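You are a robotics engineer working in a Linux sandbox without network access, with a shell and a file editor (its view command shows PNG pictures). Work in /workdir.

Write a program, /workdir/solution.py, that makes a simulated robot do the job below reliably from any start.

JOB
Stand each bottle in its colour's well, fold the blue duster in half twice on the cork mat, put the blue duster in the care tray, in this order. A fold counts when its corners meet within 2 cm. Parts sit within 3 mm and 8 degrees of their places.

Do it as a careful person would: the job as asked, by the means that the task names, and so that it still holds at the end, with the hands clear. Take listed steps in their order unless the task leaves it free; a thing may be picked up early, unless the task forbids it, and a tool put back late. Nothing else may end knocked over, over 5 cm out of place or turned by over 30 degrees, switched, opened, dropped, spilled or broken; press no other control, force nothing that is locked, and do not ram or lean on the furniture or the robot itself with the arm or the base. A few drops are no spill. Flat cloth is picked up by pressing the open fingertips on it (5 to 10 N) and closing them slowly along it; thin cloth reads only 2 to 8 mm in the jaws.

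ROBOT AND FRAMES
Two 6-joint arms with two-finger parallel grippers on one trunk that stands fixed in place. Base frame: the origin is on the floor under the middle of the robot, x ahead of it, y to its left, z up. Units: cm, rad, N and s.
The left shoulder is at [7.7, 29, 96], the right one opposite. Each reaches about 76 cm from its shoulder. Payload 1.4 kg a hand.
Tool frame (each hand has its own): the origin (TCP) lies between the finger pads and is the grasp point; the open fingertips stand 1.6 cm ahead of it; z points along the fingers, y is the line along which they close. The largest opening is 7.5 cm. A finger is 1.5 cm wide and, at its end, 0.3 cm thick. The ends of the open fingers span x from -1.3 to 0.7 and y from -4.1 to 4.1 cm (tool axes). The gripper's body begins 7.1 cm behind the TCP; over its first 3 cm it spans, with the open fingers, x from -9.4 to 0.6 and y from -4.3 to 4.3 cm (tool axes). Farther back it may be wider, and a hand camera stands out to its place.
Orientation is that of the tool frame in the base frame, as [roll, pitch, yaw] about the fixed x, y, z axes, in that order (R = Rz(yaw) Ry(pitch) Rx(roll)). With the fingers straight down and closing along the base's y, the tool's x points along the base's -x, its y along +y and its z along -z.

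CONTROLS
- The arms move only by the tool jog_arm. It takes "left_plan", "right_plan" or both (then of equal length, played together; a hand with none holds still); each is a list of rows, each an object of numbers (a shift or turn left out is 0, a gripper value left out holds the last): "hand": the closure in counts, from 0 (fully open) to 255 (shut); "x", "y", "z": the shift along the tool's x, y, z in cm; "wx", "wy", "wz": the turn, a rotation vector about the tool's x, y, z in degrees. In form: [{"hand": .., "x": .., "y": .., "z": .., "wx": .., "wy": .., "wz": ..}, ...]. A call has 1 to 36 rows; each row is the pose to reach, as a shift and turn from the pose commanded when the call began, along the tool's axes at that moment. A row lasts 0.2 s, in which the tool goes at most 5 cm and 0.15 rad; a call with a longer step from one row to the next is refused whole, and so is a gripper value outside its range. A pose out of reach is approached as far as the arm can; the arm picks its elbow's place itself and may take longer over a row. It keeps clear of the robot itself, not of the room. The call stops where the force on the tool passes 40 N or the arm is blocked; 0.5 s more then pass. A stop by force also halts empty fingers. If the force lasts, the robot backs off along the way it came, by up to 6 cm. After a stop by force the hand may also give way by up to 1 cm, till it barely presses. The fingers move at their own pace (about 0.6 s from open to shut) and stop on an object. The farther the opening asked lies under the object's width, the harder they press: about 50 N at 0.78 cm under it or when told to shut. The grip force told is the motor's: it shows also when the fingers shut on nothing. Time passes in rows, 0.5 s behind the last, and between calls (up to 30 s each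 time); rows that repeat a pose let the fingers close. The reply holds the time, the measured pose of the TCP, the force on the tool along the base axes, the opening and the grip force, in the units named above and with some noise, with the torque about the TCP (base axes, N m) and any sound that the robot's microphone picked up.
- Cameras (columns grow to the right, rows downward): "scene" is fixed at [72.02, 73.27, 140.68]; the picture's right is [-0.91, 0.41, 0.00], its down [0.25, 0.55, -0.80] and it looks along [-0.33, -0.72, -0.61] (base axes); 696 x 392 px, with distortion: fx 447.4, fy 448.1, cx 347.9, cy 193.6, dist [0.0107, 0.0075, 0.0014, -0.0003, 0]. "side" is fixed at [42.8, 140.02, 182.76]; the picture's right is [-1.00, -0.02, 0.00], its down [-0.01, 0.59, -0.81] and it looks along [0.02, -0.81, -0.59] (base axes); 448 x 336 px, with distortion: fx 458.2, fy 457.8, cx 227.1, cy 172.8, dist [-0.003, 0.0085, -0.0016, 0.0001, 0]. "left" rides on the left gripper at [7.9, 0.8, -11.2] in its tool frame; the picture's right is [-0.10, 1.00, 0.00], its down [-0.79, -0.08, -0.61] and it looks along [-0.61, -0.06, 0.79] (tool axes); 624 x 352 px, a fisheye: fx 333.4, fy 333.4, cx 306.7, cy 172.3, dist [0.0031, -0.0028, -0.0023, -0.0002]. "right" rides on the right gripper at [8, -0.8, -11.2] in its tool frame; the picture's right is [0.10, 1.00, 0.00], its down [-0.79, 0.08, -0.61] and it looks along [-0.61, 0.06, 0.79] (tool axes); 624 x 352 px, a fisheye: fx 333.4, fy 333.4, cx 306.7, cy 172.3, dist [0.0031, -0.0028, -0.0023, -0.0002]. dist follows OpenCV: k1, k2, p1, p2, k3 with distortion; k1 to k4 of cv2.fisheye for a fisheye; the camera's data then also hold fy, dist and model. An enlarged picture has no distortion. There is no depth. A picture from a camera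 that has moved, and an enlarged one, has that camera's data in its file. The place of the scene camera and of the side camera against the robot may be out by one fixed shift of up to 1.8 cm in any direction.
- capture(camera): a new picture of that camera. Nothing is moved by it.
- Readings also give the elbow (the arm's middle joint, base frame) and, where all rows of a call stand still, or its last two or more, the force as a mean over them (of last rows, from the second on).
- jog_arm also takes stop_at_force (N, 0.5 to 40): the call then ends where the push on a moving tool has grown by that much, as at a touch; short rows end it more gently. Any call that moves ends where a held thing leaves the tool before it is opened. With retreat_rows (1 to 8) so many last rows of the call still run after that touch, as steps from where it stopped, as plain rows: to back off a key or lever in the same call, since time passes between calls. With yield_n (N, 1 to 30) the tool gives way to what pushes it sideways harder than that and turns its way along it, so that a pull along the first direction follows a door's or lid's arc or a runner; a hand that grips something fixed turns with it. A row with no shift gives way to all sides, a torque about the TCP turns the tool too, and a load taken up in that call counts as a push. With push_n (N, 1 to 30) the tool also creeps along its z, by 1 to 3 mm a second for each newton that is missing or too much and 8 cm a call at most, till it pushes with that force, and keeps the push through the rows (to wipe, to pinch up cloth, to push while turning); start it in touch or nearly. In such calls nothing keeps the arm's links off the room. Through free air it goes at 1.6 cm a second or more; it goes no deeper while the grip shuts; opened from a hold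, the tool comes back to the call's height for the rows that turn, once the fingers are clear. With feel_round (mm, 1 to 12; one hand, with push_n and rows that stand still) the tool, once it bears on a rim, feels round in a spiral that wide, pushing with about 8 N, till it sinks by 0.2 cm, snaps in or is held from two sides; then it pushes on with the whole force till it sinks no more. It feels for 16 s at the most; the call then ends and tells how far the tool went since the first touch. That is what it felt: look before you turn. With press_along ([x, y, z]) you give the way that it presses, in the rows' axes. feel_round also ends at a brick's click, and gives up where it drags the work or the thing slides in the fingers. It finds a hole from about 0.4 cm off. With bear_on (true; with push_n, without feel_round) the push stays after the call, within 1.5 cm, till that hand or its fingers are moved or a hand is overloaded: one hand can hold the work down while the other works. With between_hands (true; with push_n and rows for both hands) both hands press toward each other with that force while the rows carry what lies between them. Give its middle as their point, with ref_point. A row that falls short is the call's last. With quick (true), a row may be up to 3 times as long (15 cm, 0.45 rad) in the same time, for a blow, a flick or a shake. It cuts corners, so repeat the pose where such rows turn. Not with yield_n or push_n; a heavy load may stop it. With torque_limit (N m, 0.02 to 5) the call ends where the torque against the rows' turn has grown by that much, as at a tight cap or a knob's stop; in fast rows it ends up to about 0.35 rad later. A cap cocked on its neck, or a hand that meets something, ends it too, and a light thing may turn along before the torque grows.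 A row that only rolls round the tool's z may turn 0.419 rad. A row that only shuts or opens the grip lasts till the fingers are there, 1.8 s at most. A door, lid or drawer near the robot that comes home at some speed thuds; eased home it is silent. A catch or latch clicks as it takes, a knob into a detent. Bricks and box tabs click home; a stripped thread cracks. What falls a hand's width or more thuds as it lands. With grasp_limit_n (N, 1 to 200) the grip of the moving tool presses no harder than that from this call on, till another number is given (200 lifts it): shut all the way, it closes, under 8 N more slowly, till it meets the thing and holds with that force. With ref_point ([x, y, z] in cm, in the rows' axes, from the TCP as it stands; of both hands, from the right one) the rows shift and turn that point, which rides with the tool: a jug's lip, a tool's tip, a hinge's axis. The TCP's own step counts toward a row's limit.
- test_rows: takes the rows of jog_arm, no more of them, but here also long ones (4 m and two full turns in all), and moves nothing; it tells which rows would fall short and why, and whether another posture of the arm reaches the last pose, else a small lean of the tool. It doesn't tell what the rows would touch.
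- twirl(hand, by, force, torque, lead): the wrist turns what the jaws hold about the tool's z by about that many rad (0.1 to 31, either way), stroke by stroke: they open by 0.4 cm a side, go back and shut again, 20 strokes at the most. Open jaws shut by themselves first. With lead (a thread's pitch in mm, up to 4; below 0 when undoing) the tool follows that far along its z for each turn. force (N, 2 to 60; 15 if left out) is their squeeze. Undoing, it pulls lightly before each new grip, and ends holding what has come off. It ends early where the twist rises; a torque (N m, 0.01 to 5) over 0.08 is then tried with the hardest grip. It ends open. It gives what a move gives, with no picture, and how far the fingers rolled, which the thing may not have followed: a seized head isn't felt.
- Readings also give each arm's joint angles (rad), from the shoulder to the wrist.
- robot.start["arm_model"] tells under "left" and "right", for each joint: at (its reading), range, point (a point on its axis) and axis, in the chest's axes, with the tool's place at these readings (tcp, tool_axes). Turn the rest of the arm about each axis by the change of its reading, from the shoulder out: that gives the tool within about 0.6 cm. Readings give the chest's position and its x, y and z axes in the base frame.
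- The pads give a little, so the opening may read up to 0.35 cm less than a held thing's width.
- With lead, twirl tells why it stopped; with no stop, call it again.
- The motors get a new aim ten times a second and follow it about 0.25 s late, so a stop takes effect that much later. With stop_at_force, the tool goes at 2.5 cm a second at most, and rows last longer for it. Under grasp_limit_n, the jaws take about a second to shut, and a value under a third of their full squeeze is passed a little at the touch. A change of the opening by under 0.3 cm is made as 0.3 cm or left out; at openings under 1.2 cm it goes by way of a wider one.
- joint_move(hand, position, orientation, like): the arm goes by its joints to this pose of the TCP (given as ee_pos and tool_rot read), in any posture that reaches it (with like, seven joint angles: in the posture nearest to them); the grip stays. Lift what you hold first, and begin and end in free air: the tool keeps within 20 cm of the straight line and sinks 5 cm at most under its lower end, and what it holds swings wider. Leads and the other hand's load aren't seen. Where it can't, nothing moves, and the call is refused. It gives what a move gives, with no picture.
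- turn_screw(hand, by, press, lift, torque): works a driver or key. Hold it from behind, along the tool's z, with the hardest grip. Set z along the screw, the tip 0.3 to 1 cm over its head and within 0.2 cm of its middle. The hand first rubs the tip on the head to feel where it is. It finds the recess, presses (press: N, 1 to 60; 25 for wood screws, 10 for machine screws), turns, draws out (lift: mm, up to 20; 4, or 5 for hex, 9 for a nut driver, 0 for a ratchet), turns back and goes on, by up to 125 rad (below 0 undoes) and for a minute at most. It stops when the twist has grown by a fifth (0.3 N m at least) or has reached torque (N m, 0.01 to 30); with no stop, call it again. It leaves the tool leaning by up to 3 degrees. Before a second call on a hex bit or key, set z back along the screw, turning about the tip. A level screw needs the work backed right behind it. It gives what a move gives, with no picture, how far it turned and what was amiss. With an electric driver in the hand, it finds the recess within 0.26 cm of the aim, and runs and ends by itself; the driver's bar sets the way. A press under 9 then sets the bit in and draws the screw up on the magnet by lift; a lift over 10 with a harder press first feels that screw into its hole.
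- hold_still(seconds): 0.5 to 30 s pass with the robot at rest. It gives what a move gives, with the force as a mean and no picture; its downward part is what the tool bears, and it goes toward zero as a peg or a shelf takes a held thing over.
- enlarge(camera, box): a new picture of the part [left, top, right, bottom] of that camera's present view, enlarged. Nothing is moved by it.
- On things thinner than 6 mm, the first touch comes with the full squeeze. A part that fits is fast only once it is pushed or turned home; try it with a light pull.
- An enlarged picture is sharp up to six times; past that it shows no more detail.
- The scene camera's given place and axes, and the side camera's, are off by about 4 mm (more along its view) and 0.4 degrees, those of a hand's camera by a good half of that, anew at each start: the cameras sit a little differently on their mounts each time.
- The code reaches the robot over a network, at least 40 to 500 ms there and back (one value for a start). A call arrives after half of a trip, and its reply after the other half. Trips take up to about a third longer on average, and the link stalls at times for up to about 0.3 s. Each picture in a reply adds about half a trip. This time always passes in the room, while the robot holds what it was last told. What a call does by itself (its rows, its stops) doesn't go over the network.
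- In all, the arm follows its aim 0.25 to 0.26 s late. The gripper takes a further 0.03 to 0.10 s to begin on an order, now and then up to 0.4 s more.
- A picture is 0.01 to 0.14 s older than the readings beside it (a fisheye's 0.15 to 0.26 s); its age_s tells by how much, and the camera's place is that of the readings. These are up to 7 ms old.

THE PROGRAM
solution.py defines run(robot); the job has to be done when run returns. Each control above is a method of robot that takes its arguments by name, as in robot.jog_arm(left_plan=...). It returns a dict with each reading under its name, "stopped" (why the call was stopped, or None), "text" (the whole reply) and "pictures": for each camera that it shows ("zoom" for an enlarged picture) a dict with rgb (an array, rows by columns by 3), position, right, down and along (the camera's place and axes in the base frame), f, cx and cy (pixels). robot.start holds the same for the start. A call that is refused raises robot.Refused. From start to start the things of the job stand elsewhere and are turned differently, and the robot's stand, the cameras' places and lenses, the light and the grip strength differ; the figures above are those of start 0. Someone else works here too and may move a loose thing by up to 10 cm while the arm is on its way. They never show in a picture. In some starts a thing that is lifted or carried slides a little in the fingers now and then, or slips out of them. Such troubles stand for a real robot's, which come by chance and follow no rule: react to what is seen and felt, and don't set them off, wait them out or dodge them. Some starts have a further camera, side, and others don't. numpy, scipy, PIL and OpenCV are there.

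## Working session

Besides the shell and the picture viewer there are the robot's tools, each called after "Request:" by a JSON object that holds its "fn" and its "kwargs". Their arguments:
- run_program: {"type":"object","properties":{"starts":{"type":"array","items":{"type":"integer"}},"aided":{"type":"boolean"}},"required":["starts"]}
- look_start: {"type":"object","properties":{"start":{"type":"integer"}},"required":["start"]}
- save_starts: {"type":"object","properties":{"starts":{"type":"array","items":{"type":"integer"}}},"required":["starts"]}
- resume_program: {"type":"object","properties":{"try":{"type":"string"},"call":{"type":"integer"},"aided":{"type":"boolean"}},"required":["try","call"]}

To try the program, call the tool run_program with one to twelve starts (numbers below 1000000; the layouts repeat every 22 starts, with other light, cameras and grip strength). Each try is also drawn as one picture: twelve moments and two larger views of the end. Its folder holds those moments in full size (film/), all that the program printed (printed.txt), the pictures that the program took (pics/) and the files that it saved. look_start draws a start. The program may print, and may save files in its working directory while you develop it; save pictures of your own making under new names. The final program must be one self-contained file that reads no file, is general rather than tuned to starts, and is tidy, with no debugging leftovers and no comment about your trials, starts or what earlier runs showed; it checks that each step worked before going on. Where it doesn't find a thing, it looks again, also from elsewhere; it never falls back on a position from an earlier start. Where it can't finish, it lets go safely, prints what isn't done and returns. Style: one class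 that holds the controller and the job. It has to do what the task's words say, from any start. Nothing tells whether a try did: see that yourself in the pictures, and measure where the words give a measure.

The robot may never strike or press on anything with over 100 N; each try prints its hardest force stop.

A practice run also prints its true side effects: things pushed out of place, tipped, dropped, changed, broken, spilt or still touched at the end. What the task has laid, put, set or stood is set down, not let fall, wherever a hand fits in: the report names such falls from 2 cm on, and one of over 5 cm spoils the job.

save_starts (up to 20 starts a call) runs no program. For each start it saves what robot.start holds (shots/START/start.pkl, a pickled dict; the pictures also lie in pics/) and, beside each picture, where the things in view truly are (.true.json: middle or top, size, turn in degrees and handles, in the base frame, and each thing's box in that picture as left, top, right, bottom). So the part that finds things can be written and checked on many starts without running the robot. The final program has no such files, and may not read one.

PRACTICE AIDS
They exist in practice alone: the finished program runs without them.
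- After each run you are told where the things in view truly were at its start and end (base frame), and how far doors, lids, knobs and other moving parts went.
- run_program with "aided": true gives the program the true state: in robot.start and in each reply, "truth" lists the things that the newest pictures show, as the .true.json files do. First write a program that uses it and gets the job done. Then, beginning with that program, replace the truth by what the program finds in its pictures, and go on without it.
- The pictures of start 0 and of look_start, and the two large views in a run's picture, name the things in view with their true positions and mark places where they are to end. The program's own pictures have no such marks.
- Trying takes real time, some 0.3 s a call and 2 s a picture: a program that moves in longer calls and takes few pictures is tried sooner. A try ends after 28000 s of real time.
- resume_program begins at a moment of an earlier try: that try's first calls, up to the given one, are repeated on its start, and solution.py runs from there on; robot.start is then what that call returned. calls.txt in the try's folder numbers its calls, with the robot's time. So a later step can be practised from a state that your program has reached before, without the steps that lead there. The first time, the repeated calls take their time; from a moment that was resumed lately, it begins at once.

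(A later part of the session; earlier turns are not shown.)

```bash
cd /workdir; cat src/00_head.py src/10_geom.py src/20_outline.py
```

```text
"""Stand three bottles in their wells, fold the duster twice on the cork mat, put it in the tray.

Lengths are in cm and angles in rad unless a name says otherwise. All places are in a world
frame that is tied to the cork mat: its edges locate the fixed cameras and calibrate both arms.
"""
import itertools
import time
from types import SimpleNamespace

import cv2
import numpy as np
from scipy import ndimage
from scipy.optimize import least_squares
from scipy.spatial.transform import Rotation

HANDS = ("left", "right")
UP = np.array([0.0, 0.0, 1.0])
DOWN = np.diag([-1.0, 1.0, -1.0])
SQUARE = np.array([[-0.5, -0.5], [0.5, -0.5], [0.5, 0.5], [-0.5, 0.5]])

# The gripper.
FULL_OPENING = 7.5
FINGERTIP = np.array([0.2, 0.0, 1.6])
STEADYING_TIME = 0.35  # s: a hand camera's picture is older than the readings
# Balls (x, y, z, radius in tool axes) that hold the hand behind its fingers, camera included.
HAND_BALLS = np.array([
    [-2, -2.2, -8.6, 2.7], [-2, 2.2, -8.6, 2.7], [-7, -2.2, -8.6, 2.7], [-7, 2.2, -8.6, 2.7],
    [-4.4, 0, -12.5, 3.8], [-4.4, 0, -17, 4.2], [-9, 0, -17, 3.8],
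    [1.5, 0, -12, 1.1], [3.5, 0, -12, 1.1], [5.5, 0, -12, 1.1], [8.2, 0, -11.7, 2.0]])
# The same for one finger, with y counted from its pad.
FINGER_BALLS = np.array([[0, 0.2, 0.9, 0.7], [-0.8, 0.4, -1, 1.1], [-1.8, 0.7, -3.2, 1.6],
                         [-2.5, 1.0, -5.6, 2.1], [-6, 1.0, -5.8, 2.0]])

# Sizes of the things of the job.
MAT_SIDE, MAT_THICKNESS = 42.0, 0.3
COLOURS = ("red", "yellow", "green")
BOTTLE_RADIUS, BOTTLE_HEIGHT, LABEL_SPAN = 1.78, 10.8, (2.5, 7.5)
CAP_RADIUS, CAP_SPAN = 1.04, (8.95, 10.75)
RING_RADII = 2.07, 2.8
TRAY_SIZE, TRAY_HEIGHT, TRAY_FLOOR = np.array([29.6, 23.6]), 3.0, 0.6
WELLS_FROM_TRAY_MIDDLE, WELLS_FROM_TRAY_BED = 11.6, 14.6

# How a bottle is handled: height of the grip on it, opening of the fingers, their force in N,
# the hand's distance for a last look, and the lift that clears the tray's rim.
BOTTLE_GRASP_HEIGHT, BOTTLE_OPENING, BOTTLE_GRIP, STAND_OFF, CARRY_HEIGHT = 5.8, 6.0, 40, 8.5, 4.5

# The duster's side, the cells of its map, and the push in N for a pinch.
DUSTER_SIDE, MAP_STEP, REACH = 30.0, 0.2, 66.0

# Spread of an arm's errors: joint offsets, sag of three joints, base shift, base turn,
# shift and turn of the hand camera on its mount.
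ARM_SPREAD = np.r_[[0.035] * 6, [0.01] * 3, [2.0] * 3, [0.015] * 3, [0.2] * 3, [0.005] * 3]
CAMERA_SPREAD = np.r_[[1.0] * 3, [0.007] * 3]


class Unfinished(Exception):
    """A step of the job could not be done."""


# ---------------------------------------------------------------- geometry

def norm(v):
    return np.linalg.norm(v, axis=-1)


def unit(v):
    v = np.asarray(v, float)
    return v / (norm(v)[..., None] + 1e-12)


def turn(vector):
    """Rotation matrix of a rotation vector."""
    return cv2.Rodrigues(np.asarray(vector, float))[0]


def turn_vector(matrix):
    return Rotation.from_matrix(matrix).as_rotvec()


def wrap(angle, period=2 * np.pi):
    return (angle + period / 2) % period - period / 2


def bearing(v):
    return np.arctan2(v[1], v[0])


def direction(angle):
    return np.array([np.cos(angle), np.sin(angle)])


def across(v):
    """A plane vector turned a quarter to the left."""
    return np.stack([-v[..., 1], v[..., 0]], -1)


def at_height(xy, z):
    xy = np.asarray(xy, float)[..., :2]
    return np.concatenate([xy, np.broadcast_to(z, xy.shape[:-1])[..., None]], -1)


def rectangle(centre, yaw, size):
    """Corners of a rectangle in the plane, counter-clockwise."""
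    return centre[:2] + (SQUARE * size) @ turn(UP * yaw)[:2, :2].T


def tool_axes(heading, tilt, roll=0.0):
    """Fingers leaning by `tilt` from straight down toward `heading`, rolled about themselves."""
    return turn(UP * heading) @ turn([0, -tilt, 0]) @ DOWN @ turn(UP * roll)


def make_row(shift=(0, 0, 0), spin=(0, 0, 0), opening=None):
    row = dict(zip(("x", "y", "z", "wx", "wy", "wz"), np.r_[shift, np.degrees(spin)].tolist()))
    if opening is not None:
        row["hand"] = int(round(255 * (1 - opening / FULL_OPENING)))
    return row


# ---------------------------------------------------------------- kinematics

def arm_geometry(model, chest):
    """Link lengths and joint conventions of an arm, from the robot's own model."""
    used = [0, 1, 3, 4, 5, 6]
    point, axis = np.array(model["point"])[used] + chest, unit(np.array(model["axis"])[used])
    tcp, axes = np.array(model["tcp"]) + chest, np.array(model["tool_axes"]).T
    wrist = point[4] + axis[4] * ((point[5] - point[4]) @ axis[4])
    arm = SimpleNamespace(
        point=point, axis=axis, tcp=tcp, axes=Rotation.from_matrix(axes).as_matrix(),
        at=np.array(model["at"])[used], range=np.array(model["range"])[used],
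        base=at_height(point[0], point[1, 2]), shoulder=norm(point[1, :2] - point[0, :2]),
        links=norm(np.diff([*point[1:4], wrist], axis=0)), hand=axes.T @ (tcp - wrist))
    arm.sign = np.sign([axis[0, 2], 1, 1, 1, axis[4] @ np.cross(axes[:, 2], axis[1]),
                        axis[5] @ axes[:, 2]])
    arm.zero = arm.at - arm.sign * link_angles(arm, tcp, axes)[0]
    return arm


def link_angles(arm, position, axes):
    """Closed-form angles of the six links for a tool pose, and the reach that is left."""
    upper, fore, last = arm.links
    wrist = position - axes @ arm.hand - arm.base
    heading = bearing(wrist)
    cos, sin = np.cos(heading), np.sin(heading)
    x, z = (np.array([[cos, sin, 0], [-sin, cos, 0], [0, 0, 1]]) @ axes).T[::2]
    pitch = np.arctan2(z[0], z[2]) % (2 * np.pi)
    out = np.hypot(*wrist[:2]) - arm.shoulder - last * np.sin(pitch)
    rise = wrist[2] - last * np.cos(pitch)
    span = np.hypot(out, rise)
    elbow = np.arccos(np.clip((span ** 2 - upper ** 2 - fore ** 2) / (2 * upper * fore), -1, 1))
    shoulder = np.arctan2(out, rise) - np.arctan2(fore * np.sin(elbow),
                                                  upper + fore * np.cos(elbow))
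    roll = np.arctan2(-x[1], (x[0] * z[2] - x[2] * z[0]))
    angles = [heading, shoulder, elbow, pitch - shoulder - elbow,
              np.arcsin(np.clip(z[1], -1, 1)), -roll]
    return np.array(angles), upper + fore - span


def inverse(arm, position, axes):
    """Joint readings for a tool pose, and how far they stay from any limit (below 0: beyond)."""
    angles, reach = link_angles(arm, position, axes)
    joints = arm.zero + arm.sign * angles
    margin = min((joints - arm.range[:, 0]).min(), (arm.range[:, 1] - joints).min(), reach / 8)
    return joints, margin


def forward(arm, joints):
    """Tool position and axes for joint readings, and a point on each joint's axis."""
    axes, shift, points = np.eye(3), np.zeros(3), []
    for point, axis, angle in zip(arm.point, arm.axis, joints - arm.at):
        points.append(axes @ point + shift)
        axes = axes @ turn(axis * angle)
        shift = points[-1] - axes @ point
    return axes @ arm.tcp + shift, axes @ arm.axes, np.array(points)


def true_pose(arm, error, position, axes):
    """Where the tool really is when it reads this pose."""
    joints = inverse(arm, position, axes)[0]
    read_position, read_axes, points = forward(arm, joints)
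    lever = (points[4, :2] - points[1:4, :2]) @ unit(points[4, :2] - arm.base[:2])
    sag = np.r_[0, error[6:9] * lever / [40, 25, 7], 0, 0]
    bent_position, bent_axes, _ = forward(arm, joints + error[:6] + sag)
    lean = turn(error[12:15])
    position = bent_position + position - read_position
    return (arm.base + error[9:12] + lean @ (position - arm.base),
            lean @ bent_axes @ read_axes.T @ axes)


def read_pose(arm, error, position, axes):
    """The pose that the tool reads when it really is at this one."""
    guess = position, axes
    for _ in range(3):
        real = true_pose(arm, error, *guess)
        guess = guess[0] + position - real[0], axes @ real[1].T @ guess[1]
    return guess


# ---------------------------------------------------------------- pictures

def project(view, points):
    """Pixels of world points; those behind the camera come out far off the picture."""
    local = (np.asarray(points, float) - view.position) @ view.axes
    k = view.dist
    if view.fisheye:
        radius = norm(local[..., :2]) + 1e-9
        angle = np.arctan2(radius, local[..., 2])
        flat = local[..., :2] * (angle * np.polyval([*k[3::-1], 1], angle ** 2) / radius)[..., None]
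    else:
        x, y = np.moveaxis(local[..., :2] / np.maximum(local[..., 2:], 1e-3), -1, 0).clip(-3, 3)
        square = x * x + y * y
        gain = np.polyval([k[4], k[1], k[0], 1], square)
        flat = np.stack([x * gain + 2 * k[2] * x * y + k[3] * (square + 2 * x * x),
                         y * gain + 2 * k[3] * x * y + k[2] * (square + 2 * y * y)], -1)
    return np.where(local[..., 2:] > 0.1, flat * view.focal + view.centre, -1e4)


def sight_lines(view, pixels):
    """Unit rays through pixels, in the camera's own axes."""
    flat = ((np.asarray(pixels, float) - view.centre) / view.focal).reshape(-1, 1, 2)
    undistort = cv2.fisheye.undistortPoints if view.fisheye else cv2.undistortPoints
    return unit(at_height(undistort(flat, np.eye(3), view.dist)[:, 0], 1.0))


def back_project(view, pixels, z):
    """World points at height z that are seen at these pixels."""
    rays = sight_lines(view, pixels) @ view.axes.T
    return view.position + rays * ((z - view.position[2]) / rays[:, 2])[:, None]


def sample(image, pixels):
    """Values of a float picture at a grid of pixels; NaN outside it."""
    return cv2.remap(image, pixels.astype(np.float32), None, cv2.INTER_LINEAR,
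                     borderMode=cv2.BORDER_CONSTANT, borderValue=(np.nan,) * 3)


def plane_grid(centre, half, step):
    """World x, y of the cells of a square map; the column is x and the row is y."""
    ticks = np.arange(-half, half + step / 2, step)
    return np.stack(np.meshgrid(ticks, ticks), -1) + centre[:2]


def warmth(rgb):
    """High for cork, about zero for the bench, and well below zero for the duster."""
    return (rgb[..., 0] - rgb[..., 2]) / (rgb.sum(-1) + 12)


def shows_colour(rgb, colour):
    """Which values of a white-balanced picture have this colour."""
    rgb = np.nan_to_num(rgb)
    top = rgb.max(-1) + 4
    redder, greener = (rgb[..., 0] - rgb[..., 1]) / top, (rgb[..., 1] - rgb[..., 2]) / top
    if colour == "red":
        return (redder - greener > 0.33) & (top > 35)
    if colour == "yellow":
        return (greener > 0.35) & (redder > 0.05) & (redder < greener - 0.1) & (top > 60)
    return (redder < -0.15) & (greener > 0.15) & (top > 30)


def bottle_rim(view, foot, axis):
    """Points on the outline of a bottle's foot, label and cap in a picture, and points inside."""
    offset = view.position - foot
    toward = unit(offset - axis * (offset @ axis))
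    side = np.cross(axis, toward)
    rim, inside = [], []
    for radius, (low, high) in ((BOTTLE_RADIUS - 0.02, (0.1, LABEL_SPAN[0])),
                                (BOTTLE_RADIUS, LABEL_SPAN), (CAP_RADIUS, CAP_SPAN)):
        def surface(angle, z):
            return foot + z * axis + radius * (np.cos(angle) * toward + np.sin(angle) * side)

        top_shows = radius == CAP_RADIUS and offset @ axis > high
        for angle in np.linspace(-0.9, 0.9, 7):
            for point, inward in ((surface(angle, low), axis),
                                  (surface(angle + np.pi * top_shows, high), -axis)):
                rim.append(point)
                inside.append(point + 0.1 * inward)
        grazing = np.arccos(min(radius / (offset @ toward), 1))
        for sign, z in itertools.product((-1, 1), np.arange(low + 0.3, high, 0.4)):
            rim.append(surface(sign * grazing, z))
            inside.append(rim[-1] - 0.1 * sign * side)
    return np.array(rim), np.array(inside)


def ring_rim(view, centre, axis):
    """Points on both rims of a well's ring, and points inside its colour."""
    spokes = at_height(direction(np.arange(0, 2 * np.pi, 0.13)).T, 0)
    inner, outer = RING_RADII
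    return (centre + np.r_[inner * spokes, outer * spokes],
            centre + np.r_[(inner + 0.1) * spokes, (outer - 0.1) * spokes])


def blank_out(view, points):
    """Mark the part of a picture that lies between these points as unknown."""
    pixels = project(view, points.reshape(-1, 3))
    pixels = pixels[pixels[:, 0] > -1e3]
    if len(pixels) > 2:
        cv2.fillConvexPoly(view.rgb, cv2.convexHull(pixels.round().astype(np.int32)), (np.nan,) * 3)


def fit_rims(colour, views, rims, origin, axis, spread):
    """Fit a bottle or a ring to pictures; `spread` is the doubt in x, y, z and its lean.

    Returns its origin, its axis and the share of its rims that fits."""
    def placed(x):
        spin, pivot = turn(np.r_[x[3:] * spread[3], 0]), BOTTLE_GRASP_HEIGHT * axis
        return origin + x[:3] * spread[:3] + pivot - spin @ pivot, spin

    def misfit(x):
        base, spin = placed(x)
        return np.concatenate([x] + [
            np.arcsinh(((project(view, base + rim @ spin.T) - pixels) * inward).sum(1) / 0.7)
            for view, rim, pixels, inward in seen])

    x = np.zeros(5)
    for reach, sought in ((0.9, colour), (0.5, colour), (0.4, None), (0.25, None), (0.15, None)):
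        base, spin = placed(x)
        seen, count = [], 0
        for view in views:
            rim, inside = rims(view, base, spin @ axis)
            pixels_per_cm = view.focal[0] / norm(view.position - rim.mean(0))
            found, pixels, inward = rim_edges(view, sought, rim, inside,
                                              max(2.0, reach * pixels_per_cm))
            seen.append((view, (rim[found] - base) @ spin, pixels[found], inward[found]))
            count += len(rim)
        fit = least_squares(misfit, x, max_nfev=15)
        x = fit.x
    base, spin = placed(x)
    return base, spin @ axis, (abs(fit.fun[5:]) < 1.5).sum() / count


def rim_edges(view, colour, rim, inside, reach):
    """Edges near rim points, of a colour or else of any kind: which were found, the pixels and
    the ways along which they were sought."""
    pixels = project(view, rim)
    inward = unit(project(view, inside) - pixels)
    steps = np.arange(-reach - 2, reach + 2.1, 0.5)
    strips = sum(sample(view.rgb, (pixels + k * across(inward))[:, None]
                        + steps[:, None] * inward[:, None]) for k in (-1, 0, 1)) / 3
    contrast = np.nan_to_num(norm(strips[:, 6:-2] ** 0.5 - strips[:, 2:-6] ** 0.5))
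    if colour:
        has = shows_colour(strips, colour)
        contrast *= has[:, 8:] & ~has[:, :-8]
    best = (contrast * np.exp(-(steps[4:-4] / reach) ** 2 / 2)).argmax(1)
    peak = contrast[np.arange(len(rim)), best]
    weight = np.maximum(contrast - 0.7 * peak[:, None], 0)
    weight *= abs(steps[4:-4] - steps[4:-4][best, None]) < 2.1
    shift = weight @ steps[4:-4] / (weight.sum(1) + 1e-9)
    return peak > 1.0, pixels + shift[:, None] * inward, inward


def mat_edge_rays(view, corners, reach):
    """Rays to the mat's rim, sought within `reach` pixels of where it is expected.

    Returns the rays in the camera's axes and, for each, the two ends of its edge."""
    image = cv2.GaussianBlur(view.rgb, (0, 0), 0.8)
    steps = np.arange(-reach - 5, reach + 5.1, 0.5)
    found, ends = [], []
    for side in range(4):
        first, second = corners[side], corners[(side + 1) % 4]
        inward = at_height(across(unit(second - first)), 0)
        points = first + np.linspace(0.03, 0.97, 36)[:, None] * (second - first)
        pixels = project(view, points)
        normal = across(unit(project(view, points + 0.1 * unit(second - first)) - pixels))
        normal *= np.sign(((project(view, points + 0.1 * inward) - pixels) * normal).sum(1))[:, None]
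        strips = np.nan_to_num(sample(image, pixels[:, None] + steps[:, None] * normal[:, None]))
        warm, light = warmth(strips), strips.sum(-1)
        outer, inner = np.s_[:, :-14], np.s_[:, 14:]
        ratio = light[outer] / (light[inner] + 1)
        plausible = ((light[inner] > 100) & (ratio > 0.6) & (ratio < 1.7)
                     & (abs(warm[outer]) < 0.13) & (warm[inner] > 0.1) & (warm[inner] < 0.4))
        rise = (warm[inner] - warm[outer]) * plausible
        for row, best in enumerate(rise.argmax(1)):
            if rise[row, best] > 0.11 and 3 <= best < rise.shape[1] - 3:
                window = np.s_[best - 3:best + 18]
                slope = np.diff(warm[row, window])
                slope = np.maximum(slope - 0.2 * slope.max(), 0)
                shift = slope @ (steps[window][1:] - 0.25) / slope.sum()
                found.append(pixels[row] + shift * normal[row])
                flank_shows = (view.position - first) @ inward < 0
                ends.append(np.array([first, second]) - UP * MAT_THICKNESS * flank_shows / 2)
    if len(found) < 12:
        return None
    return sight_lines(view, found), np.array(ends)


def edge_misfit(position, axes, rays, ends):
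    """How far rays pass from their edges, in thousandths of a rad."""
    planes = unit(np.cross(ends[:, 0] - position, ends[:, 1] - position))
    return 1000 * ((rays @ axes.T) * planes).sum(1)


# ---------------------------------------------------------------- the duster's outline

def make_map(grid, mask, unseen, views):
    """The duster seen from above: its area, outline and the corners of that outline."""
    depth = MAP_STEP * ndimage.gaussian_filter(
        ndimage.distance_transform_edt(mask) - ndimage.distance_transform_edt(~mask), 1)

    def depth_at(points):
        cells = np.moveaxis((points - grid[0, 0])[..., ::-1] / MAP_STEP, -1, 0)
        return ndimage.map_coordinates(depth, cells.reshape(2, -1), order=1,
                                       mode="nearest").reshape(cells.shape[1:])

    contour = max(cv2.findContours(mask.astype(np.uint8), cv2.RETR_EXTERNAL,
                                   cv2.CHAIN_APPROX_NONE)[0], key=len)
    outline = grid[0, 0] + MAP_STEP * contour[::-1, 0]
    ahead, behind = (np.roll(outline, steps, 0) - outline for steps in (-11, 11))
    angles = np.arctan2((across(ahead) * behind).sum(1), (ahead * behind).sum(1)) % (2 * np.pi)
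    angles = ndimage.gaussian_filter1d(angles, 1.5, mode="wrap")
    sharpest = angles == ndimage.minimum_filter1d(angles, 21, mode="wrap")
    return SimpleNamespace(
        grid=grid, mask=mask, views=views, depth_at=depth_at, outline=outline, angles=angles,
        tips=np.flatnonzero(sharpest & (angles < 2.6)), middle=grid[mask].mean(0),
        area=mask.sum() * MAP_STEP ** 2, hidden=(unseen & (abs(depth + 0.7) < 0.25)).sum() * MAP_STEP ** 2 / 0.5)


def make_spot(place, inward, width=3.6):
    """Where to pinch: between the fingertips, which close along `inward` from this opening."""
    return SimpleNamespace(place=place, inward=inward, width=width, slide=0.0, force=7)


def spot_at_tip(duster, tip, width=4.0):
    """A pinch along the middle of a tip of the outline."""
    point = duster.outline[tip]
    near = duster.grid[duster.mask & (norm(duster.grid - point) < 5)]
    inward = unit(near.mean(0) - point)
    return make_spot(point + (0.6 + width / 2) * inward, inward, width)


def spot_on_edge(duster, end, other_end, width=3.6):
    """A pinch along an edge of the outline, as near to its end as the fingers find cloth."""
    along = unit(other_end - end)
    steps = np.arange(-1, 8, 0.1)[:, None]
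    lines = [end + side * 1.2 * across(along) + steps * along for side in (1, -1)]
    line = max(lines, key=lambda points: duster.depth_at(points).mean())
    first = np.argmax(duster.depth_at(line) > 0.4)
    return make_spot(line[first] + along * width / 2, along, width)


def edge_from(duster, tip, sense):
    """The far end of the straight stretch of outline that begins at a tip."""
    points = np.roll(duster.outline[::sense], -tip if sense > 0 else tip + 1, 0)
    angles = np.roll(duster.angles[::sense], -tip if sense > 0 else tip + 1)
    lengths = norm(points - points[0])
    best = 0
    for end in range(10, len(points) // 2):
        inward = sense * (points[:end] - points[0]) @ across(unit(points[end] - points[0]))
        if inward.min() < -1.1 or lengths[end] > DUSTER_SIDE + 1:
            break
        if inward.max() < 2.0 and (lengths[end] - 2 * angles[end] > lengths[best] - 2 * angles[best]
                                   or best == 0):
            best = end
    return points[best]


def pairs_to_spread(duster, drawn):
    """Pairs of pinches, the best first, after the duster was last drawn along `drawn`.

    What trails is a corner of its own, and the outline next to that is its own edge."""
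    behind = duster.outline[duster.tips] @ drawn
    trailing = duster.tips[np.argsort(behind)][np.sort(behind) < behind.min() + 3]
    edges = [(duster.outline[tip], edge_from(duster, tip, sense))
             for tip in trailing for sense in (1, -1)]
    for first, second in sorted(edges, key=lambda edge: -norm(edge[1] - edge[0])):
        if norm(second - first) > 17:
            yield spot_on_edge(duster, first, second), spot_on_edge(duster, second, first)
    if drawn[1]:
        yield spot_at_tip(duster, trailing[0]), spot_at_tip(duster, duster.tips[behind.argmax()])


def tip_to_lift(duster, drawn, base):
    """A pinch at the tip that trailed, or else at the one that stands out most."""
    points = duster.outline[duster.tips]
    merit = norm(points - duster.middle) - 2 * duster.angles[duster.tips] if drawn is None else -points @ drawn
    return spot_at_tip(duster, duster.tips[np.argmax(merit - 5 * np.maximum(norm(points - base[:2]) - REACH, 0))])
```

```bash
cd /workdir; cat src/30_ctl.py
```

```text
class CareKitJob:
    """The controller of both arms and the job that they do."""

    def __init__(self, robot):
        self.robot = robot
        self.state = robot.start
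        chest = np.array(self.state["chest position"])
        self.arms = {h: arm_geometry(self.state["arm_model"][h], chest) for h in HANDS}
        self.errors = {h: np.zeros(len(ARM_SPREAD)) for h in HANDS}
        self.edges_seen = {h: [] for h in HANDS}
        self.fixed = [name for name in robot.start["pictures"] if name not in HANDS]
        self.errors.update({name: np.zeros(6) for name in self.fixed})
        self.gains = {name: np.ones(3, np.float32) for name in self.errors}
        self.views = {name: self.make_view(name, picture)
                      for name, picture in robot.start["pictures"].items()}
        self.mat = self.mat_yaw = self.bench = self.duster_place = None
        self.bottles, self.wells, self.seated, self.tray = {}, {}, set(), None

    # ------------------------------------------------------------ cameras and calibration

    def make_view(self, name, picture):
        axes = np.array([picture[key] for key in ("right", "down", "along")], float).T
        view = SimpleNamespace(
            name=name, rgb=picture["rgb"] * self.gains[name],
            given=(np.array(picture["position"], float), Rotation.from_matrix(axes).as_matrix()),
            focal=np.array([picture["f"], picture.get("fy", picture["f"])]),
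            centre=np.array([picture["cx"], picture["cy"]]),
            dist=np.array(picture.get("dist", np.zeros(5)), float),
            fisheye=picture.get("model") == "fisheye",
            tool=self.reading(name) if name in HANDS else None)
        return self.locate(view)

    def camera_pose(self, view, error):
        position, axes = view.given
        if view.tool is None:
            return position + error[:3], turn(error[3:]) @ axes
        real = true_pose(self.arms[view.name], error, *view.tool)
        mount = view.tool[1].T
        return (real[0] + real[1] @ (mount @ (position - view.tool[0]) + error[15:18]),
                real[1] @ turn(error[18:]) @ mount @ axes)

    def locate(self, view):
        view.position, view.axes = self.camera_pose(view, self.errors[view.name])
        return view

    def mat_corners(self):
        return at_height(rectangle(self.mat, self.mat_yaw, MAT_SIDE), self.mat[2])

    def find_mat(self):
        """Search the fixed cameras' pictures for a cork square, then fit it and them exactly."""
        step, chest = 0.6, np.array(self.state["chest position"])
        grid = plane_grid(chest + [50, 0, 0], 66, step)
        cells = plane_grid(np.zeros(2), 0.62 * MAT_SIDE, step)
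        best = -np.inf
        for z in chest[2] - np.arange(10, 36, 1.5):
            warm = sum(np.nan_to_num(np.clip(sample(
                warmth(self.views[name].rgb), project(self.views[name], at_height(grid, z))),
                0.02, 0.2) - 0.11) for name in self.fixed).astype(np.float32)
            for yaw in np.radians(np.arange(-12, 13, 3)):
                depth = MAT_SIDE / 2 - abs(cells @ turn(UP * yaw)[:2, :2]).max(-1)
                template = np.sign(depth) * (abs(depth) < 2.5)
                score = cv2.filter2D(warm, -1, template.astype(np.float32))
                if score.max() > best:
                    best = score.max()
                    self.mat = at_height(grid.reshape(-1, 2)[score.argmax()], z)
                    self.mat_yaw = yaw
        for reach in (14, 6, 3):
            self.fit_mat(reach)
        self.bench, self.duster_place = self.mat[2] - MAT_THICKNESS, self.mat[:2]

    def balance(self, view):
        """Set a camera's colour gains so that the bench round the mat comes out mid grey."""
        corners = rectangle(self.mat, self.mat_yaw, MAT_SIDE + 4)
        band = np.linspace(corners, np.roll(corners, 1, 0), 40)
        values = np.nan_to_num(sample(view.rgb, project(view, at_height(band, self.bench))))
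        values = values[(abs(warmth(values)) < 0.13) & (values.sum(-1) > 150)]
        if len(values) > 10:
            gain = (125 / np.median(values, 0)).astype(np.float32)
            self.gains[view.name] *= gain
            view.rgb *= gain

    def look(self, name):
        """A new picture; one from a hand also refines that arm's calibration."""
        if name in HANDS:
            time.sleep(STEADYING_TIME)
        view = self.make_view(name, self.robot.capture(camera=name)["pictures"][name])
        if name in HANDS:
            self.calibrate(view)
        self.views[name] = view
        return view

    def look_closer(self, name, points):
        """An enlarged picture that holds these points, as far as the camera sees them."""
        size = self.views[name].rgb.shape[1::-1]
        pixels = project(self.views[name], points).reshape(-1, 2)
        low, high = np.clip([pixels.min(0), pixels.max(0)], 0, size)
        if (high - low).min() < 12:
            return self.look(name)
        reply = self.robot.enlarge(camera=name, box=[int(edge) for edge in (*low, *high)])
        return self.make_view(name, reply["pictures"]["zoom"])

    def fit_mat(self, reach):
        middle, yaw = self.mat, self.mat_yaw
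        seen = {name: mat_edge_rays(self.views[name], self.mat_corners(), reach)
                for name in self.fixed}
        seen = {name: edges for name, edges in seen.items() if edges}
        if not seen:
            raise Unfinished("the cork mat was not found")

        def misfit(x):
            parts = [x[4:] / np.tile(CAMERA_SPREAD, len(seen))]
            for error, (name, (rays, ends)) in zip(x[4:].reshape(-1, 6), seen.items()):
                moved = (ends - middle) @ turn(UP * x[3]).T + middle + x[:3]
                miss = edge_misfit(*self.camera_pose(self.views[name], error), rays, moved)
                parts.append(np.arcsinh(miss / 0.5))
            return np.concatenate(parts)

        start = np.concatenate([np.zeros(4)] + [self.errors[name] for name in seen])
        x = least_squares(misfit, start, x_scale="jac").x
        self.mat, self.mat_yaw = middle + x[:3], yaw + x[3]
        for error, name in zip(x[4:].reshape(-1, 6), seen):
            self.errors[name] = error
            self.locate(self.views[name])

    def calibrate(self, view):
        """Refine an arm's errors by the mat's edges in one more picture of its camera."""
        hand, seen = view.name, self.edges_seen[view.name]

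        def misfit(x, pictures):
            error = x * ARM_SPREAD
            return np.concatenate([x] + [
                np.arcsinh(edge_misfit(*self.camera_pose(v, error), *edges)) * 3 / len(edges[0]) ** 0.5
                for v, edges in pictures])

        seen[:] = seen[:4] + seen[4:][-6:]
        for reach in (36, 12, 4) if not seen else (16, 5) if len(seen) < 4 else (6,):
            edges = mat_edge_rays(view, self.mat_corners(), reach)
            if edges is None:
                return
            fit = least_squares(misfit, self.errors[hand] / ARM_SPREAD,
                                args=(seen + [(view, edges)],), max_nfev=12)
            self.errors[hand] = fit.x * ARM_SPREAD
            self.locate(view)
        seen.append((view, edges))

    # ------------------------------------------------------------ moving

    def reading(self, hand):
        return (np.array(self.state[hand + "_ee_pos"], float),
                Rotation.from_euler("xyz", self.state[hand + "_tool_rot"]).as_matrix())

    def pose(self, hand):
        return true_pose(self.arms[hand], self.errors[hand], *self.reading(hand))

    def opening(self, hand):
        return self.state[hand + "_gripper_width"]

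    def jog(self, plans, **options):
        self.state = self.robot.jog_arm(**{h + "_plan": rows for h, rows in plans.items()}, **options)
        return self.state["stopped"]

    def move(self, paths, speed=4.0, opening=None, **options):
        """Lead hands in step along straight lines through world poses, `speed` cm a row.

        Returns why the robot stopped early, or None."""
        begin = {hand: self.reading(hand) for hand in paths}
        track = {hand: [begin[hand]] for hand in paths}
        for goals in zip(*paths.values()):
            legs = {}
            for hand, goal in zip(paths, goals):
                position, axes = read_pose(self.arms[hand], self.errors[hand], *goal)
                start = track[hand][-1]
                legs[hand] = start, position - start[0], turn_vector(start[1].T @ axes)
            count = int(max(max(norm(shift) / speed, norm(spin) / 0.14)
                            for _, shift, spin in legs.values())) + 1
            for hand, (start, shift, spin) in legs.items():
                track[hand] += [(start[0] + shift * part, start[1] @ turn(spin * part))
                                for part in np.arange(1, count + 1) / count]
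        for first in range(0, len(track[hand]) - 1, 36):
            plans = {}
            for hand, poses in track.items():
                origin, axes = poses[first]
                plans[hand] = [make_row(axes.T @ (p - origin), turn_vector(axes.T @ r), opening)
                               for p, r in poses[first + 1:first + 37]]
            if self.jog(plans, **options):
                return self.state["stopped"]
        return None

    def shift(self, hand, by, **options):
        position, axes = self.pose(hand)
        return self.move({hand: [(position + by, axes)]}, **options)

    def settle(self, goals, within=0.12):
        """Work off what the soft joints leave of the way to these poses."""
        for _ in range(4):
            off = {hand: [goal] for hand, goal in goals.items()
                   if norm(self.pose(hand)[0] - goal[0]) > within}
            if not off or self.move(off):
                return

    def set_fingers(self, hands, opening, **options):
        return self.jog({hand: [make_row(opening=opening)] for hand in hands}, **options)

    def margin(self, hand, pose):
        """How far a world pose stays from the arm's limits."""
        arm, error = self.arms[hand], self.errors[hand]
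        real = true_pose(arm, error, *pose)
        return inverse(arm, 2 * pose[0] - real[0], pose[1] @ real[1].T @ pose[1])[1]

    def outward(self, hand, point):
        return bearing(point[:2] - self.arms[hand].base[:2])

    def reachable(self, hand, position, tilt=0.3, roll=0.0, heading=None):
        """The pose at this place whose lean is nearest to `tilt` and well within reach."""
        heading = self.outward(hand, position) if heading is None else heading
        poses = [(np.asarray(position, float), tool_axes(heading, lean, roll))
                 for lean in sorted(np.arange(0, 1.7, 0.06), key=lambda lean: abs(lean - tilt))]
        return max(poses, key=lambda pose: min(self.margin(hand, pose), 0.14))

    def body(self, hand, pose, opening):
        """Centres and radii of balls that hold the fingers, the hand and the forearm."""
        finger = FINGER_BALLS + [0, opening / 2, 0, 0]
        balls = np.r_[finger, finger * [1, -1, 1, 1], HAND_BALLS]
        arm = self.arms[hand]
        points = forward(arm, inverse(arm, *pose)[0])[2]
        return (np.r_[pose[0] + balls[:, :3] @ pose[1].T, np.linspace(points[3], points[2], 5)],
                np.r_[balls[:, 3], [4.5] * 5])

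    def clearance(self, centres, radii, ignore=None):
        """Least gap between balls and the bench, the tray and the bottles."""
        gaps = [centres[:, 2] - self.bench]
        if self.tray is not None:
            local = abs((centres[:, :2] - self.tray.middle) @ turn(UP * self.tray.yaw)[:2, :2])
            gaps.append(norm(np.maximum(np.c_[local - TRAY_SIZE / 2, gaps[0] - TRAY_HEIGHT], 0)))
        for colour, foot in self.bottles.items():
            if colour != ignore:
                aside, above = norm(centres[:, :2] - foot[:2]), centres[:, 2] - foot[2]
                for radius, top in ((BOTTLE_RADIUS, CAP_SPAN[0]), (CAP_RADIUS, CAP_SPAN[1])):
                    gaps.append(norm(np.maximum(np.c_[aside - radius, above - top], 0)))
        return (np.min(gaps, 0) - radii).min()

    def joint_path(self, hand, start, goal):
        """Poses along an even turn of all joints, arched upward as far as the way needs."""
        arm = self.arms[hand]
        first, last = inverse(arm, *start)[0], inverse(arm, *goal)[0]
        parts = np.linspace(0, 1, 13)[1:-1]
        enough = min(3.0, *(self.clearance(*self.body(hand, pose, 5)) for pose in (start, goal)))
        for lift in (0, 0.12, 0.25, 0.4, 0.55):
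            joints = first + parts[:, None] * (last - first)
            joints[:, 1] -= lift * np.sin(np.pi * parts) ** 0.5
            path = [forward(arm, angles)[:2] for angles in joints]
            if min(self.clearance(*self.body(hand, pose, 5)) for pose in path) > enough - 0.3:
                break
        return path

    def travel(self, goals, opening=None):
        """Move hands through free air to these poses."""
        paths = {hand: self.joint_path(hand, self.pose(hand), goal) for hand, goal in goals.items()}
        length = max(norm(self.pose(h)[0] - goal[0]) + 30 * norm(turn_vector(self.pose(h)[1].T @ goal[1]))
                     for h, goal in goals.items())
        every = 6 if length < 20 else 3 if length < 60 else 2
        return self.move({hand: paths[hand][every - 1::every] + [goals[hand]] for hand in goals},
                         speed=4.8, opening=opening)

    def lookout(self, hand, heading, out=22.0, height=23.0):
        """A pose near the shoulder from which the hand's camera overlooks the bench."""
        place = self.arms[hand].base[:2] + out * direction(heading)
        return self.reachable(hand, at_height(place, self.bench + height), 0.0)

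    def get_bearings(self):
        """Find the mat and calibrate the cameras and the arms by it."""
        self.find_mat()
        for hand in HANDS:
            self.calibrate(self.views[hand])
        for view in self.views.values():
            self.balance(view)
        toward = {hand: self.outward(hand, self.mat) for hand in HANDS}
        for left, right in (((toward["left"] - 0.2, 33, 17), (toward["right"] - 0.25, 36, 21)),
                            ((toward["left"] + 0.3, 22, 23), (toward["right"] - 0.5, 22, 23))):
            self.travel({"left": self.lookout("left", *left), "right": self.lookout("right", *right)})
            for hand in HANDS:
                self.look(hand)

    def note(self, *values):
        pass
```

```bash
cd /workdir; cat src/40_bottles.py
```

```text
    # ------------------------------------------------------------ bottles and wells

    def search_well(self, colour, views, centre, half, step):
        """The best match of a coloured ring at the tray's height, and how much of it shows."""
        grid = at_height(plane_grid(centre, half + 4, step), self.bench + TRAY_HEIGHT)
        radius = norm(plane_grid(np.zeros(2), 4, step))
        ring = (radius > RING_RADII[0]) & (radius < RING_RADII[1])
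        around = ~ring & (radius > 1.2) & (radius < 3.6)
        template = (ring / ring.sum() - around / around.sum()).astype(np.float32)
        scores = [cv2.filter2D(shows_colour(sample(view.rgb, project(view, grid)), colour)
                               .astype(np.float32), -1, template) for view in views]
        best = np.argmax(sum(np.maximum(score, 0) for score in scores))
        return grid.reshape(-1, 3)[best], max(score.flat[best] for score in scores)

    def search_bottle(self, colour, views, centre, half, foot_z):
        """The foot of the best match of an upright bottle, and the match's score (up to 1)."""
        feet = at_height(plane_grid(centre, half, 0.3), foot_z)
        scores = []
        for view in views:
            has = shows_colour(view.rgb, colour).astype(np.float32)
            toward = at_height(unit(view.position[:2] - feet[..., :2]), 0) * BOTTLE_RADIUS
            side = np.cross(UP, toward)

            def share(*offsets):
                return np.nan_to_num(np.mean([sample(has, project(view, feet + offset))
                                              for offset in offsets], 0))

            label = share(*(0.75 * toward + 0.65 * k * side + z * UP
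                            for k in (-1, 1) for z in (3.0, 5.0, 6.9)))
            cap = share(*(0.35 * k * side + z * UP for k in (-1, 1) for z in (9.3, 10.6)))
            blank = share(toward + 1.5 * UP, toward + 8.0 * UP, 1.4 * side + 4 * UP,
                          -1.4 * side + 4 * UP, side + 10.5 * UP, -side + 10.5 * UP)
            scores.append(np.maximum(0.7 * label + 0.3 * cap - blank, 0))
        total = cv2.GaussianBlur(sum(scores), (0, 0), 1)
        return feet.reshape(-1, 3)[total.argmax()], max(s.flat[total.argmax()] for s in scores)

    def find_well(self, colour, views):
        """Look for a well's ring and note its place. Tells whether it was seen."""
        place, score = self.search_well(colour, views, self.mat - [0, 20, 0], 45, 0.25)
        if score > 0.25:
            self.wells[colour] = self.search_well(colour, views, place, 0.5, 0.05)[0]
        return score > 0.25

    def find_bottle(self, colour, views):
        """Look for a standing bottle and note its place. Tells whether it was seen."""
        z = self.bench + TRAY_FLOOR * (colour in self.seated)
        foot, score = self.search_bottle(colour, views, self.mat - [0, 20, 0], 42, z)
        if score > 0.45:
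            self.bottles[colour] = fit_rims(colour, views, bottle_rim, foot, UP, [0.6, 0.6, 0.2, 1e-3])[0]
        return score > 0.45

    def find_kit(self, views):
        """Find the bottles, the wells and from these the tray. Tells whether all were seen."""
        for colour in COLOURS:
            if not self.find_bottle(colour, views):
                return False
            if colour in self.seated:
                self.wells[colour] = at_height(self.bottles[colour], self.bench + TRAY_HEIGHT)
            elif not self.find_well(colour, views):
                return False
        rings = np.array(list(self.wells.values()))[:, :2]
        middle = rings.mean(0)
        away = across(np.linalg.svd(rings - middle)[2][0])
        away *= np.sign(away @ middle)
        self.tray = SimpleNamespace(middle=middle - WELLS_FROM_TRAY_MIDDLE * away,
                                    bed=middle - WELLS_FROM_TRAY_BED * away, yaw=bearing(away))
        return norm(rings - middle).max() < 9

    def seek_kit(self):
        """Look for bottles and tray, from more and more places till all are found."""
        if self.find_kit([self.look(name) for name in self.fixed] + [self.views["right"]]):
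            return
        for heading in (0.3, -0.1, 0.7):
            self.travel({"right": self.lookout("right", heading)}, FULL_OPENING)
            if self.find_kit([self.look(name) for name in (*self.fixed, "right")]):
                return
        raise Unfinished("a bottle or its well was not found")

    def room(self, pose, opening, colour):
        """Least gap between the right hand and all but one bottle, less for want of reach."""
        gap = self.clearance(*self.body("right", pose, opening), ignore=colour)
        return min(gap, 1.5) + 20 * min(self.margin("right", pose) - 0.12, 0)

    def best_hold(self, colour, foot, tilt):
        """The roomiest pose of this lean round a bottle standing at `foot`, and its merit."""
        point, options = foot + BOTTLE_GRASP_HEIGHT * UP, []
        for aside in (0, 0.2, -0.2, 0.4, -0.4, 0.65, -0.65):
            axes = tool_axes(self.outward("right", point) + aside, tilt)
            places = point, point + CARRY_HEIGHT * UP, point - STAND_OFF * axes[:, 2]
            room = min(self.room((place, axes), BOTTLE_OPENING, colour) for place in places)
            options.append((room - 0.5 * abs(aside), (point, axes)))
        return max(options, key=lambda option: option[0])

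    def plan_bottle(self, colour):
        """The best lean to take a bottle and to stand it in its well, and its merit."""
        feet = self.bottles[colour], at_height(self.wells[colour], self.bench + TRAY_FLOOR)
        return max((min(self.best_hold(colour, foot, tilt)[0] for foot in feet)
                    - 0.4 * abs(tilt - 0.45), tilt) for tilt in np.arange(0.15, 1.1, 0.1))

    def take_bottle(self, colour, tilt):
        """Come up to a bottle, look again, and grip it. Tells whether it is held."""
        point, axes = self.best_hold(colour, self.bottles[colour], tilt)[1]
        self.travel({"right": (point - STAND_OFF * axes[:, 2], axes)}, BOTTLE_OPENING)
        expected, view = self.bottles[colour], self.look("right")
        if not self.find_bottle(colour, [view]) or norm(self.bottles[colour] - expected) > 1.5:
            return False
        point = at_height(self.bottles[colour], self.bench + BOTTLE_GRASP_HEIGHT)
        if self.move({"right": [(point, axes)]}, speed=2.5) is None:
            self.settle({"right": (point, axes)}, 0.25)
            self.set_fingers(["right"], 0, grasp_limit_n=BOTTLE_GRIP)
            if self.holds_bottle():
                del self.bottles[colour]
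                return True
        self.let_go_of_bottle()
        return False

    def holds_bottle(self):
        return abs(self.opening("right") - 2 * BOTTLE_RADIUS) < 0.6

    def let_go_of_bottle(self):
        self.set_fingers(["right"], BOTTLE_OPENING - 0.5)
        self.shift("right", -STAND_OFF * self.pose("right")[1][:, 2])

    def carry_bottle(self, goal):
        """Take the held bottle to a pose, low over the bench and round what stands in the way."""
        start = self.pose("right")
        spin = turn_vector(start[1].T @ goal[1])
        vias = at_height(plane_grid((start[0] + goal[0]) / 2, 12, 4), goal[0][2]).reshape(-1, 3)
        ways = [[via] for via in sorted(vias, key=lambda p: norm(p - start[0]) + norm(p - goal[0]))]
        ways.append([place + BOTTLE_HEIGHT * UP for place in (start[0], goal[0])])
        for way in ways:
            places = np.array([start[0], *way, goal[0]])
            parts = np.r_[0, np.cumsum(norm(np.diff(places, axis=0)))] + 1e-6
            path = [(np.array([np.interp(part, parts, values) for values in places.T]),
                     start[1] @ turn(spin * part / parts[-1]))
                    for part in np.linspace(0, parts[-1], int(parts[-1] / 2.5) + 2)[1:]]
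            if all(self.clearance(pose[0][None] - 2 * UP, BOTTLE_RADIUS) > 1.2
                   and self.room(pose, 2 * BOTTLE_RADIUS, None) > 0.3 for pose in path[1:-1]):
                break
        return self.move({"right": path})

    def sight_held_bottle(self, colour, grip):
        """From one picture: the held bottle's foot and axis in tool axes, and the well below."""
        view = self.look("right")
        position, axes = self.pose("right")
        foot, axis, share = fit_rims(colour, [view], bottle_rim, position + axes @ grip[0],
                                     axes @ grip[1], [0.5, 0.5, 0.7, 0.06])
        girth = at_height(direction(np.arange(0, 2 * np.pi, 0.4)).T, 0) * (BOTTLE_RADIUS + 0.12)
        blank_out(view, np.r_[foot + girth, foot + CAP_SPAN[0] * axis + girth])
        ring = self.search_well(colour, [view], self.wells[colour], 2.0, 0.1)[0]
        ring, _, ring_share = fit_rims(colour, [view], ring_rim, ring, UP, [0.6, 0.6, 0.4, 1e-3])
        self.note("held", (foot - position) @ axes, axis, share, "ring", ring, ring - self.wells[colour], ring_share)
        return ((foot - position) @ axes, axis @ axes), ring if ring_share > 0.15 else None

    def lower_bottle(self, grip, ring):
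        """Lower the held bottle into the ring, and up again if it meets the rim. Tells if it's in."""
        axes = self.pose("right")[1]
        lean = np.cross(axes @ grip[1], UP)
        axes = turn(unit(lean) * max(norm(lean) - 0.025, 0)) @ axes

        def step_to(height):
            self.move({"right": [(ring + height * UP - axes @ grip[0], axes)]}, speed=0.7)
            position, turned = self.pose("right")
            self.note("step", height, position + turned @ grip[0] - ring)
            return position + turned @ grip[0] - ring

        off = step_to(1.4)
        for _ in range(6):
            off = step_to(max(min(off[2] - 0.4, 0.7), min(off[2], 0.3)))
            if norm(off[:2]) < 0.15 and off[2] < 0.8:
                break
        depth = TRAY_HEIGHT - TRAY_FLOOR
        if any(step_to(-1.0)[2] < -0.55 for _ in range(2)):
            if any(step_to(-depth - 0.1)[2] < 0.6 - depth for _ in range(2)):
                return True
        self.shift("right", CARRY_HEIGHT * UP)
        return False

    def seat_bottle(self, colour, tilt):
        """Carry the held bottle to its well, put it in and let go."""
        up = self.pose("right")[1][2]
        grip = -BOTTLE_GRASP_HEIGHT * up, up
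        self.shift("right", CARRY_HEIGHT * UP, speed=2.5)
        for _ in range(5):
            floor = at_height(self.wells[colour], self.bench + TRAY_FLOOR)
            point, axes = self.best_hold(colour, floor, tilt)[1]
            self.carry_bottle((point + CARRY_HEIGHT * UP, axes))
            if not self.holds_bottle():
                return
            grip, ring = self.sight_held_bottle(colour, grip)
            if ring is None:
                self.find_well(colour, [self.look(name) for name in self.fixed])
                ring = self.wells[colour]
            if self.lower_bottle(grip, ring):
                break
        else:
            raise Unfinished(f"the {colour} bottle does not go into its well")
        self.let_go_of_bottle()
        foot, axis, share = fit_rims(colour, [self.look("right")], bottle_rim, floor, UP,
                                     [0.5, 0.5, 0.7, 0.01])
        self.note("seated", foot - floor, axis, share)
        if share > 0.3 and norm(foot - floor) < 1.2:
            self.seated.add(colour)

    def stand_bottles(self):
        for _ in range(9):
            self.seek_kit()
            plans = {colour: self.plan_bottle(colour) for colour in COLOURS if colour not in self.seated}
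            if not plans:
                return
            colour = max(plans, key=lambda c: plans[c][0] - 0.02 * self.bottles[c][0])
            self.note("plans", plans)
            if self.take_bottle(colour, plans[colour][1]):
                self.seat_bottle(colour, plans[colour][1])
        raise Unfinished("a bottle could not be stood in its well")
```

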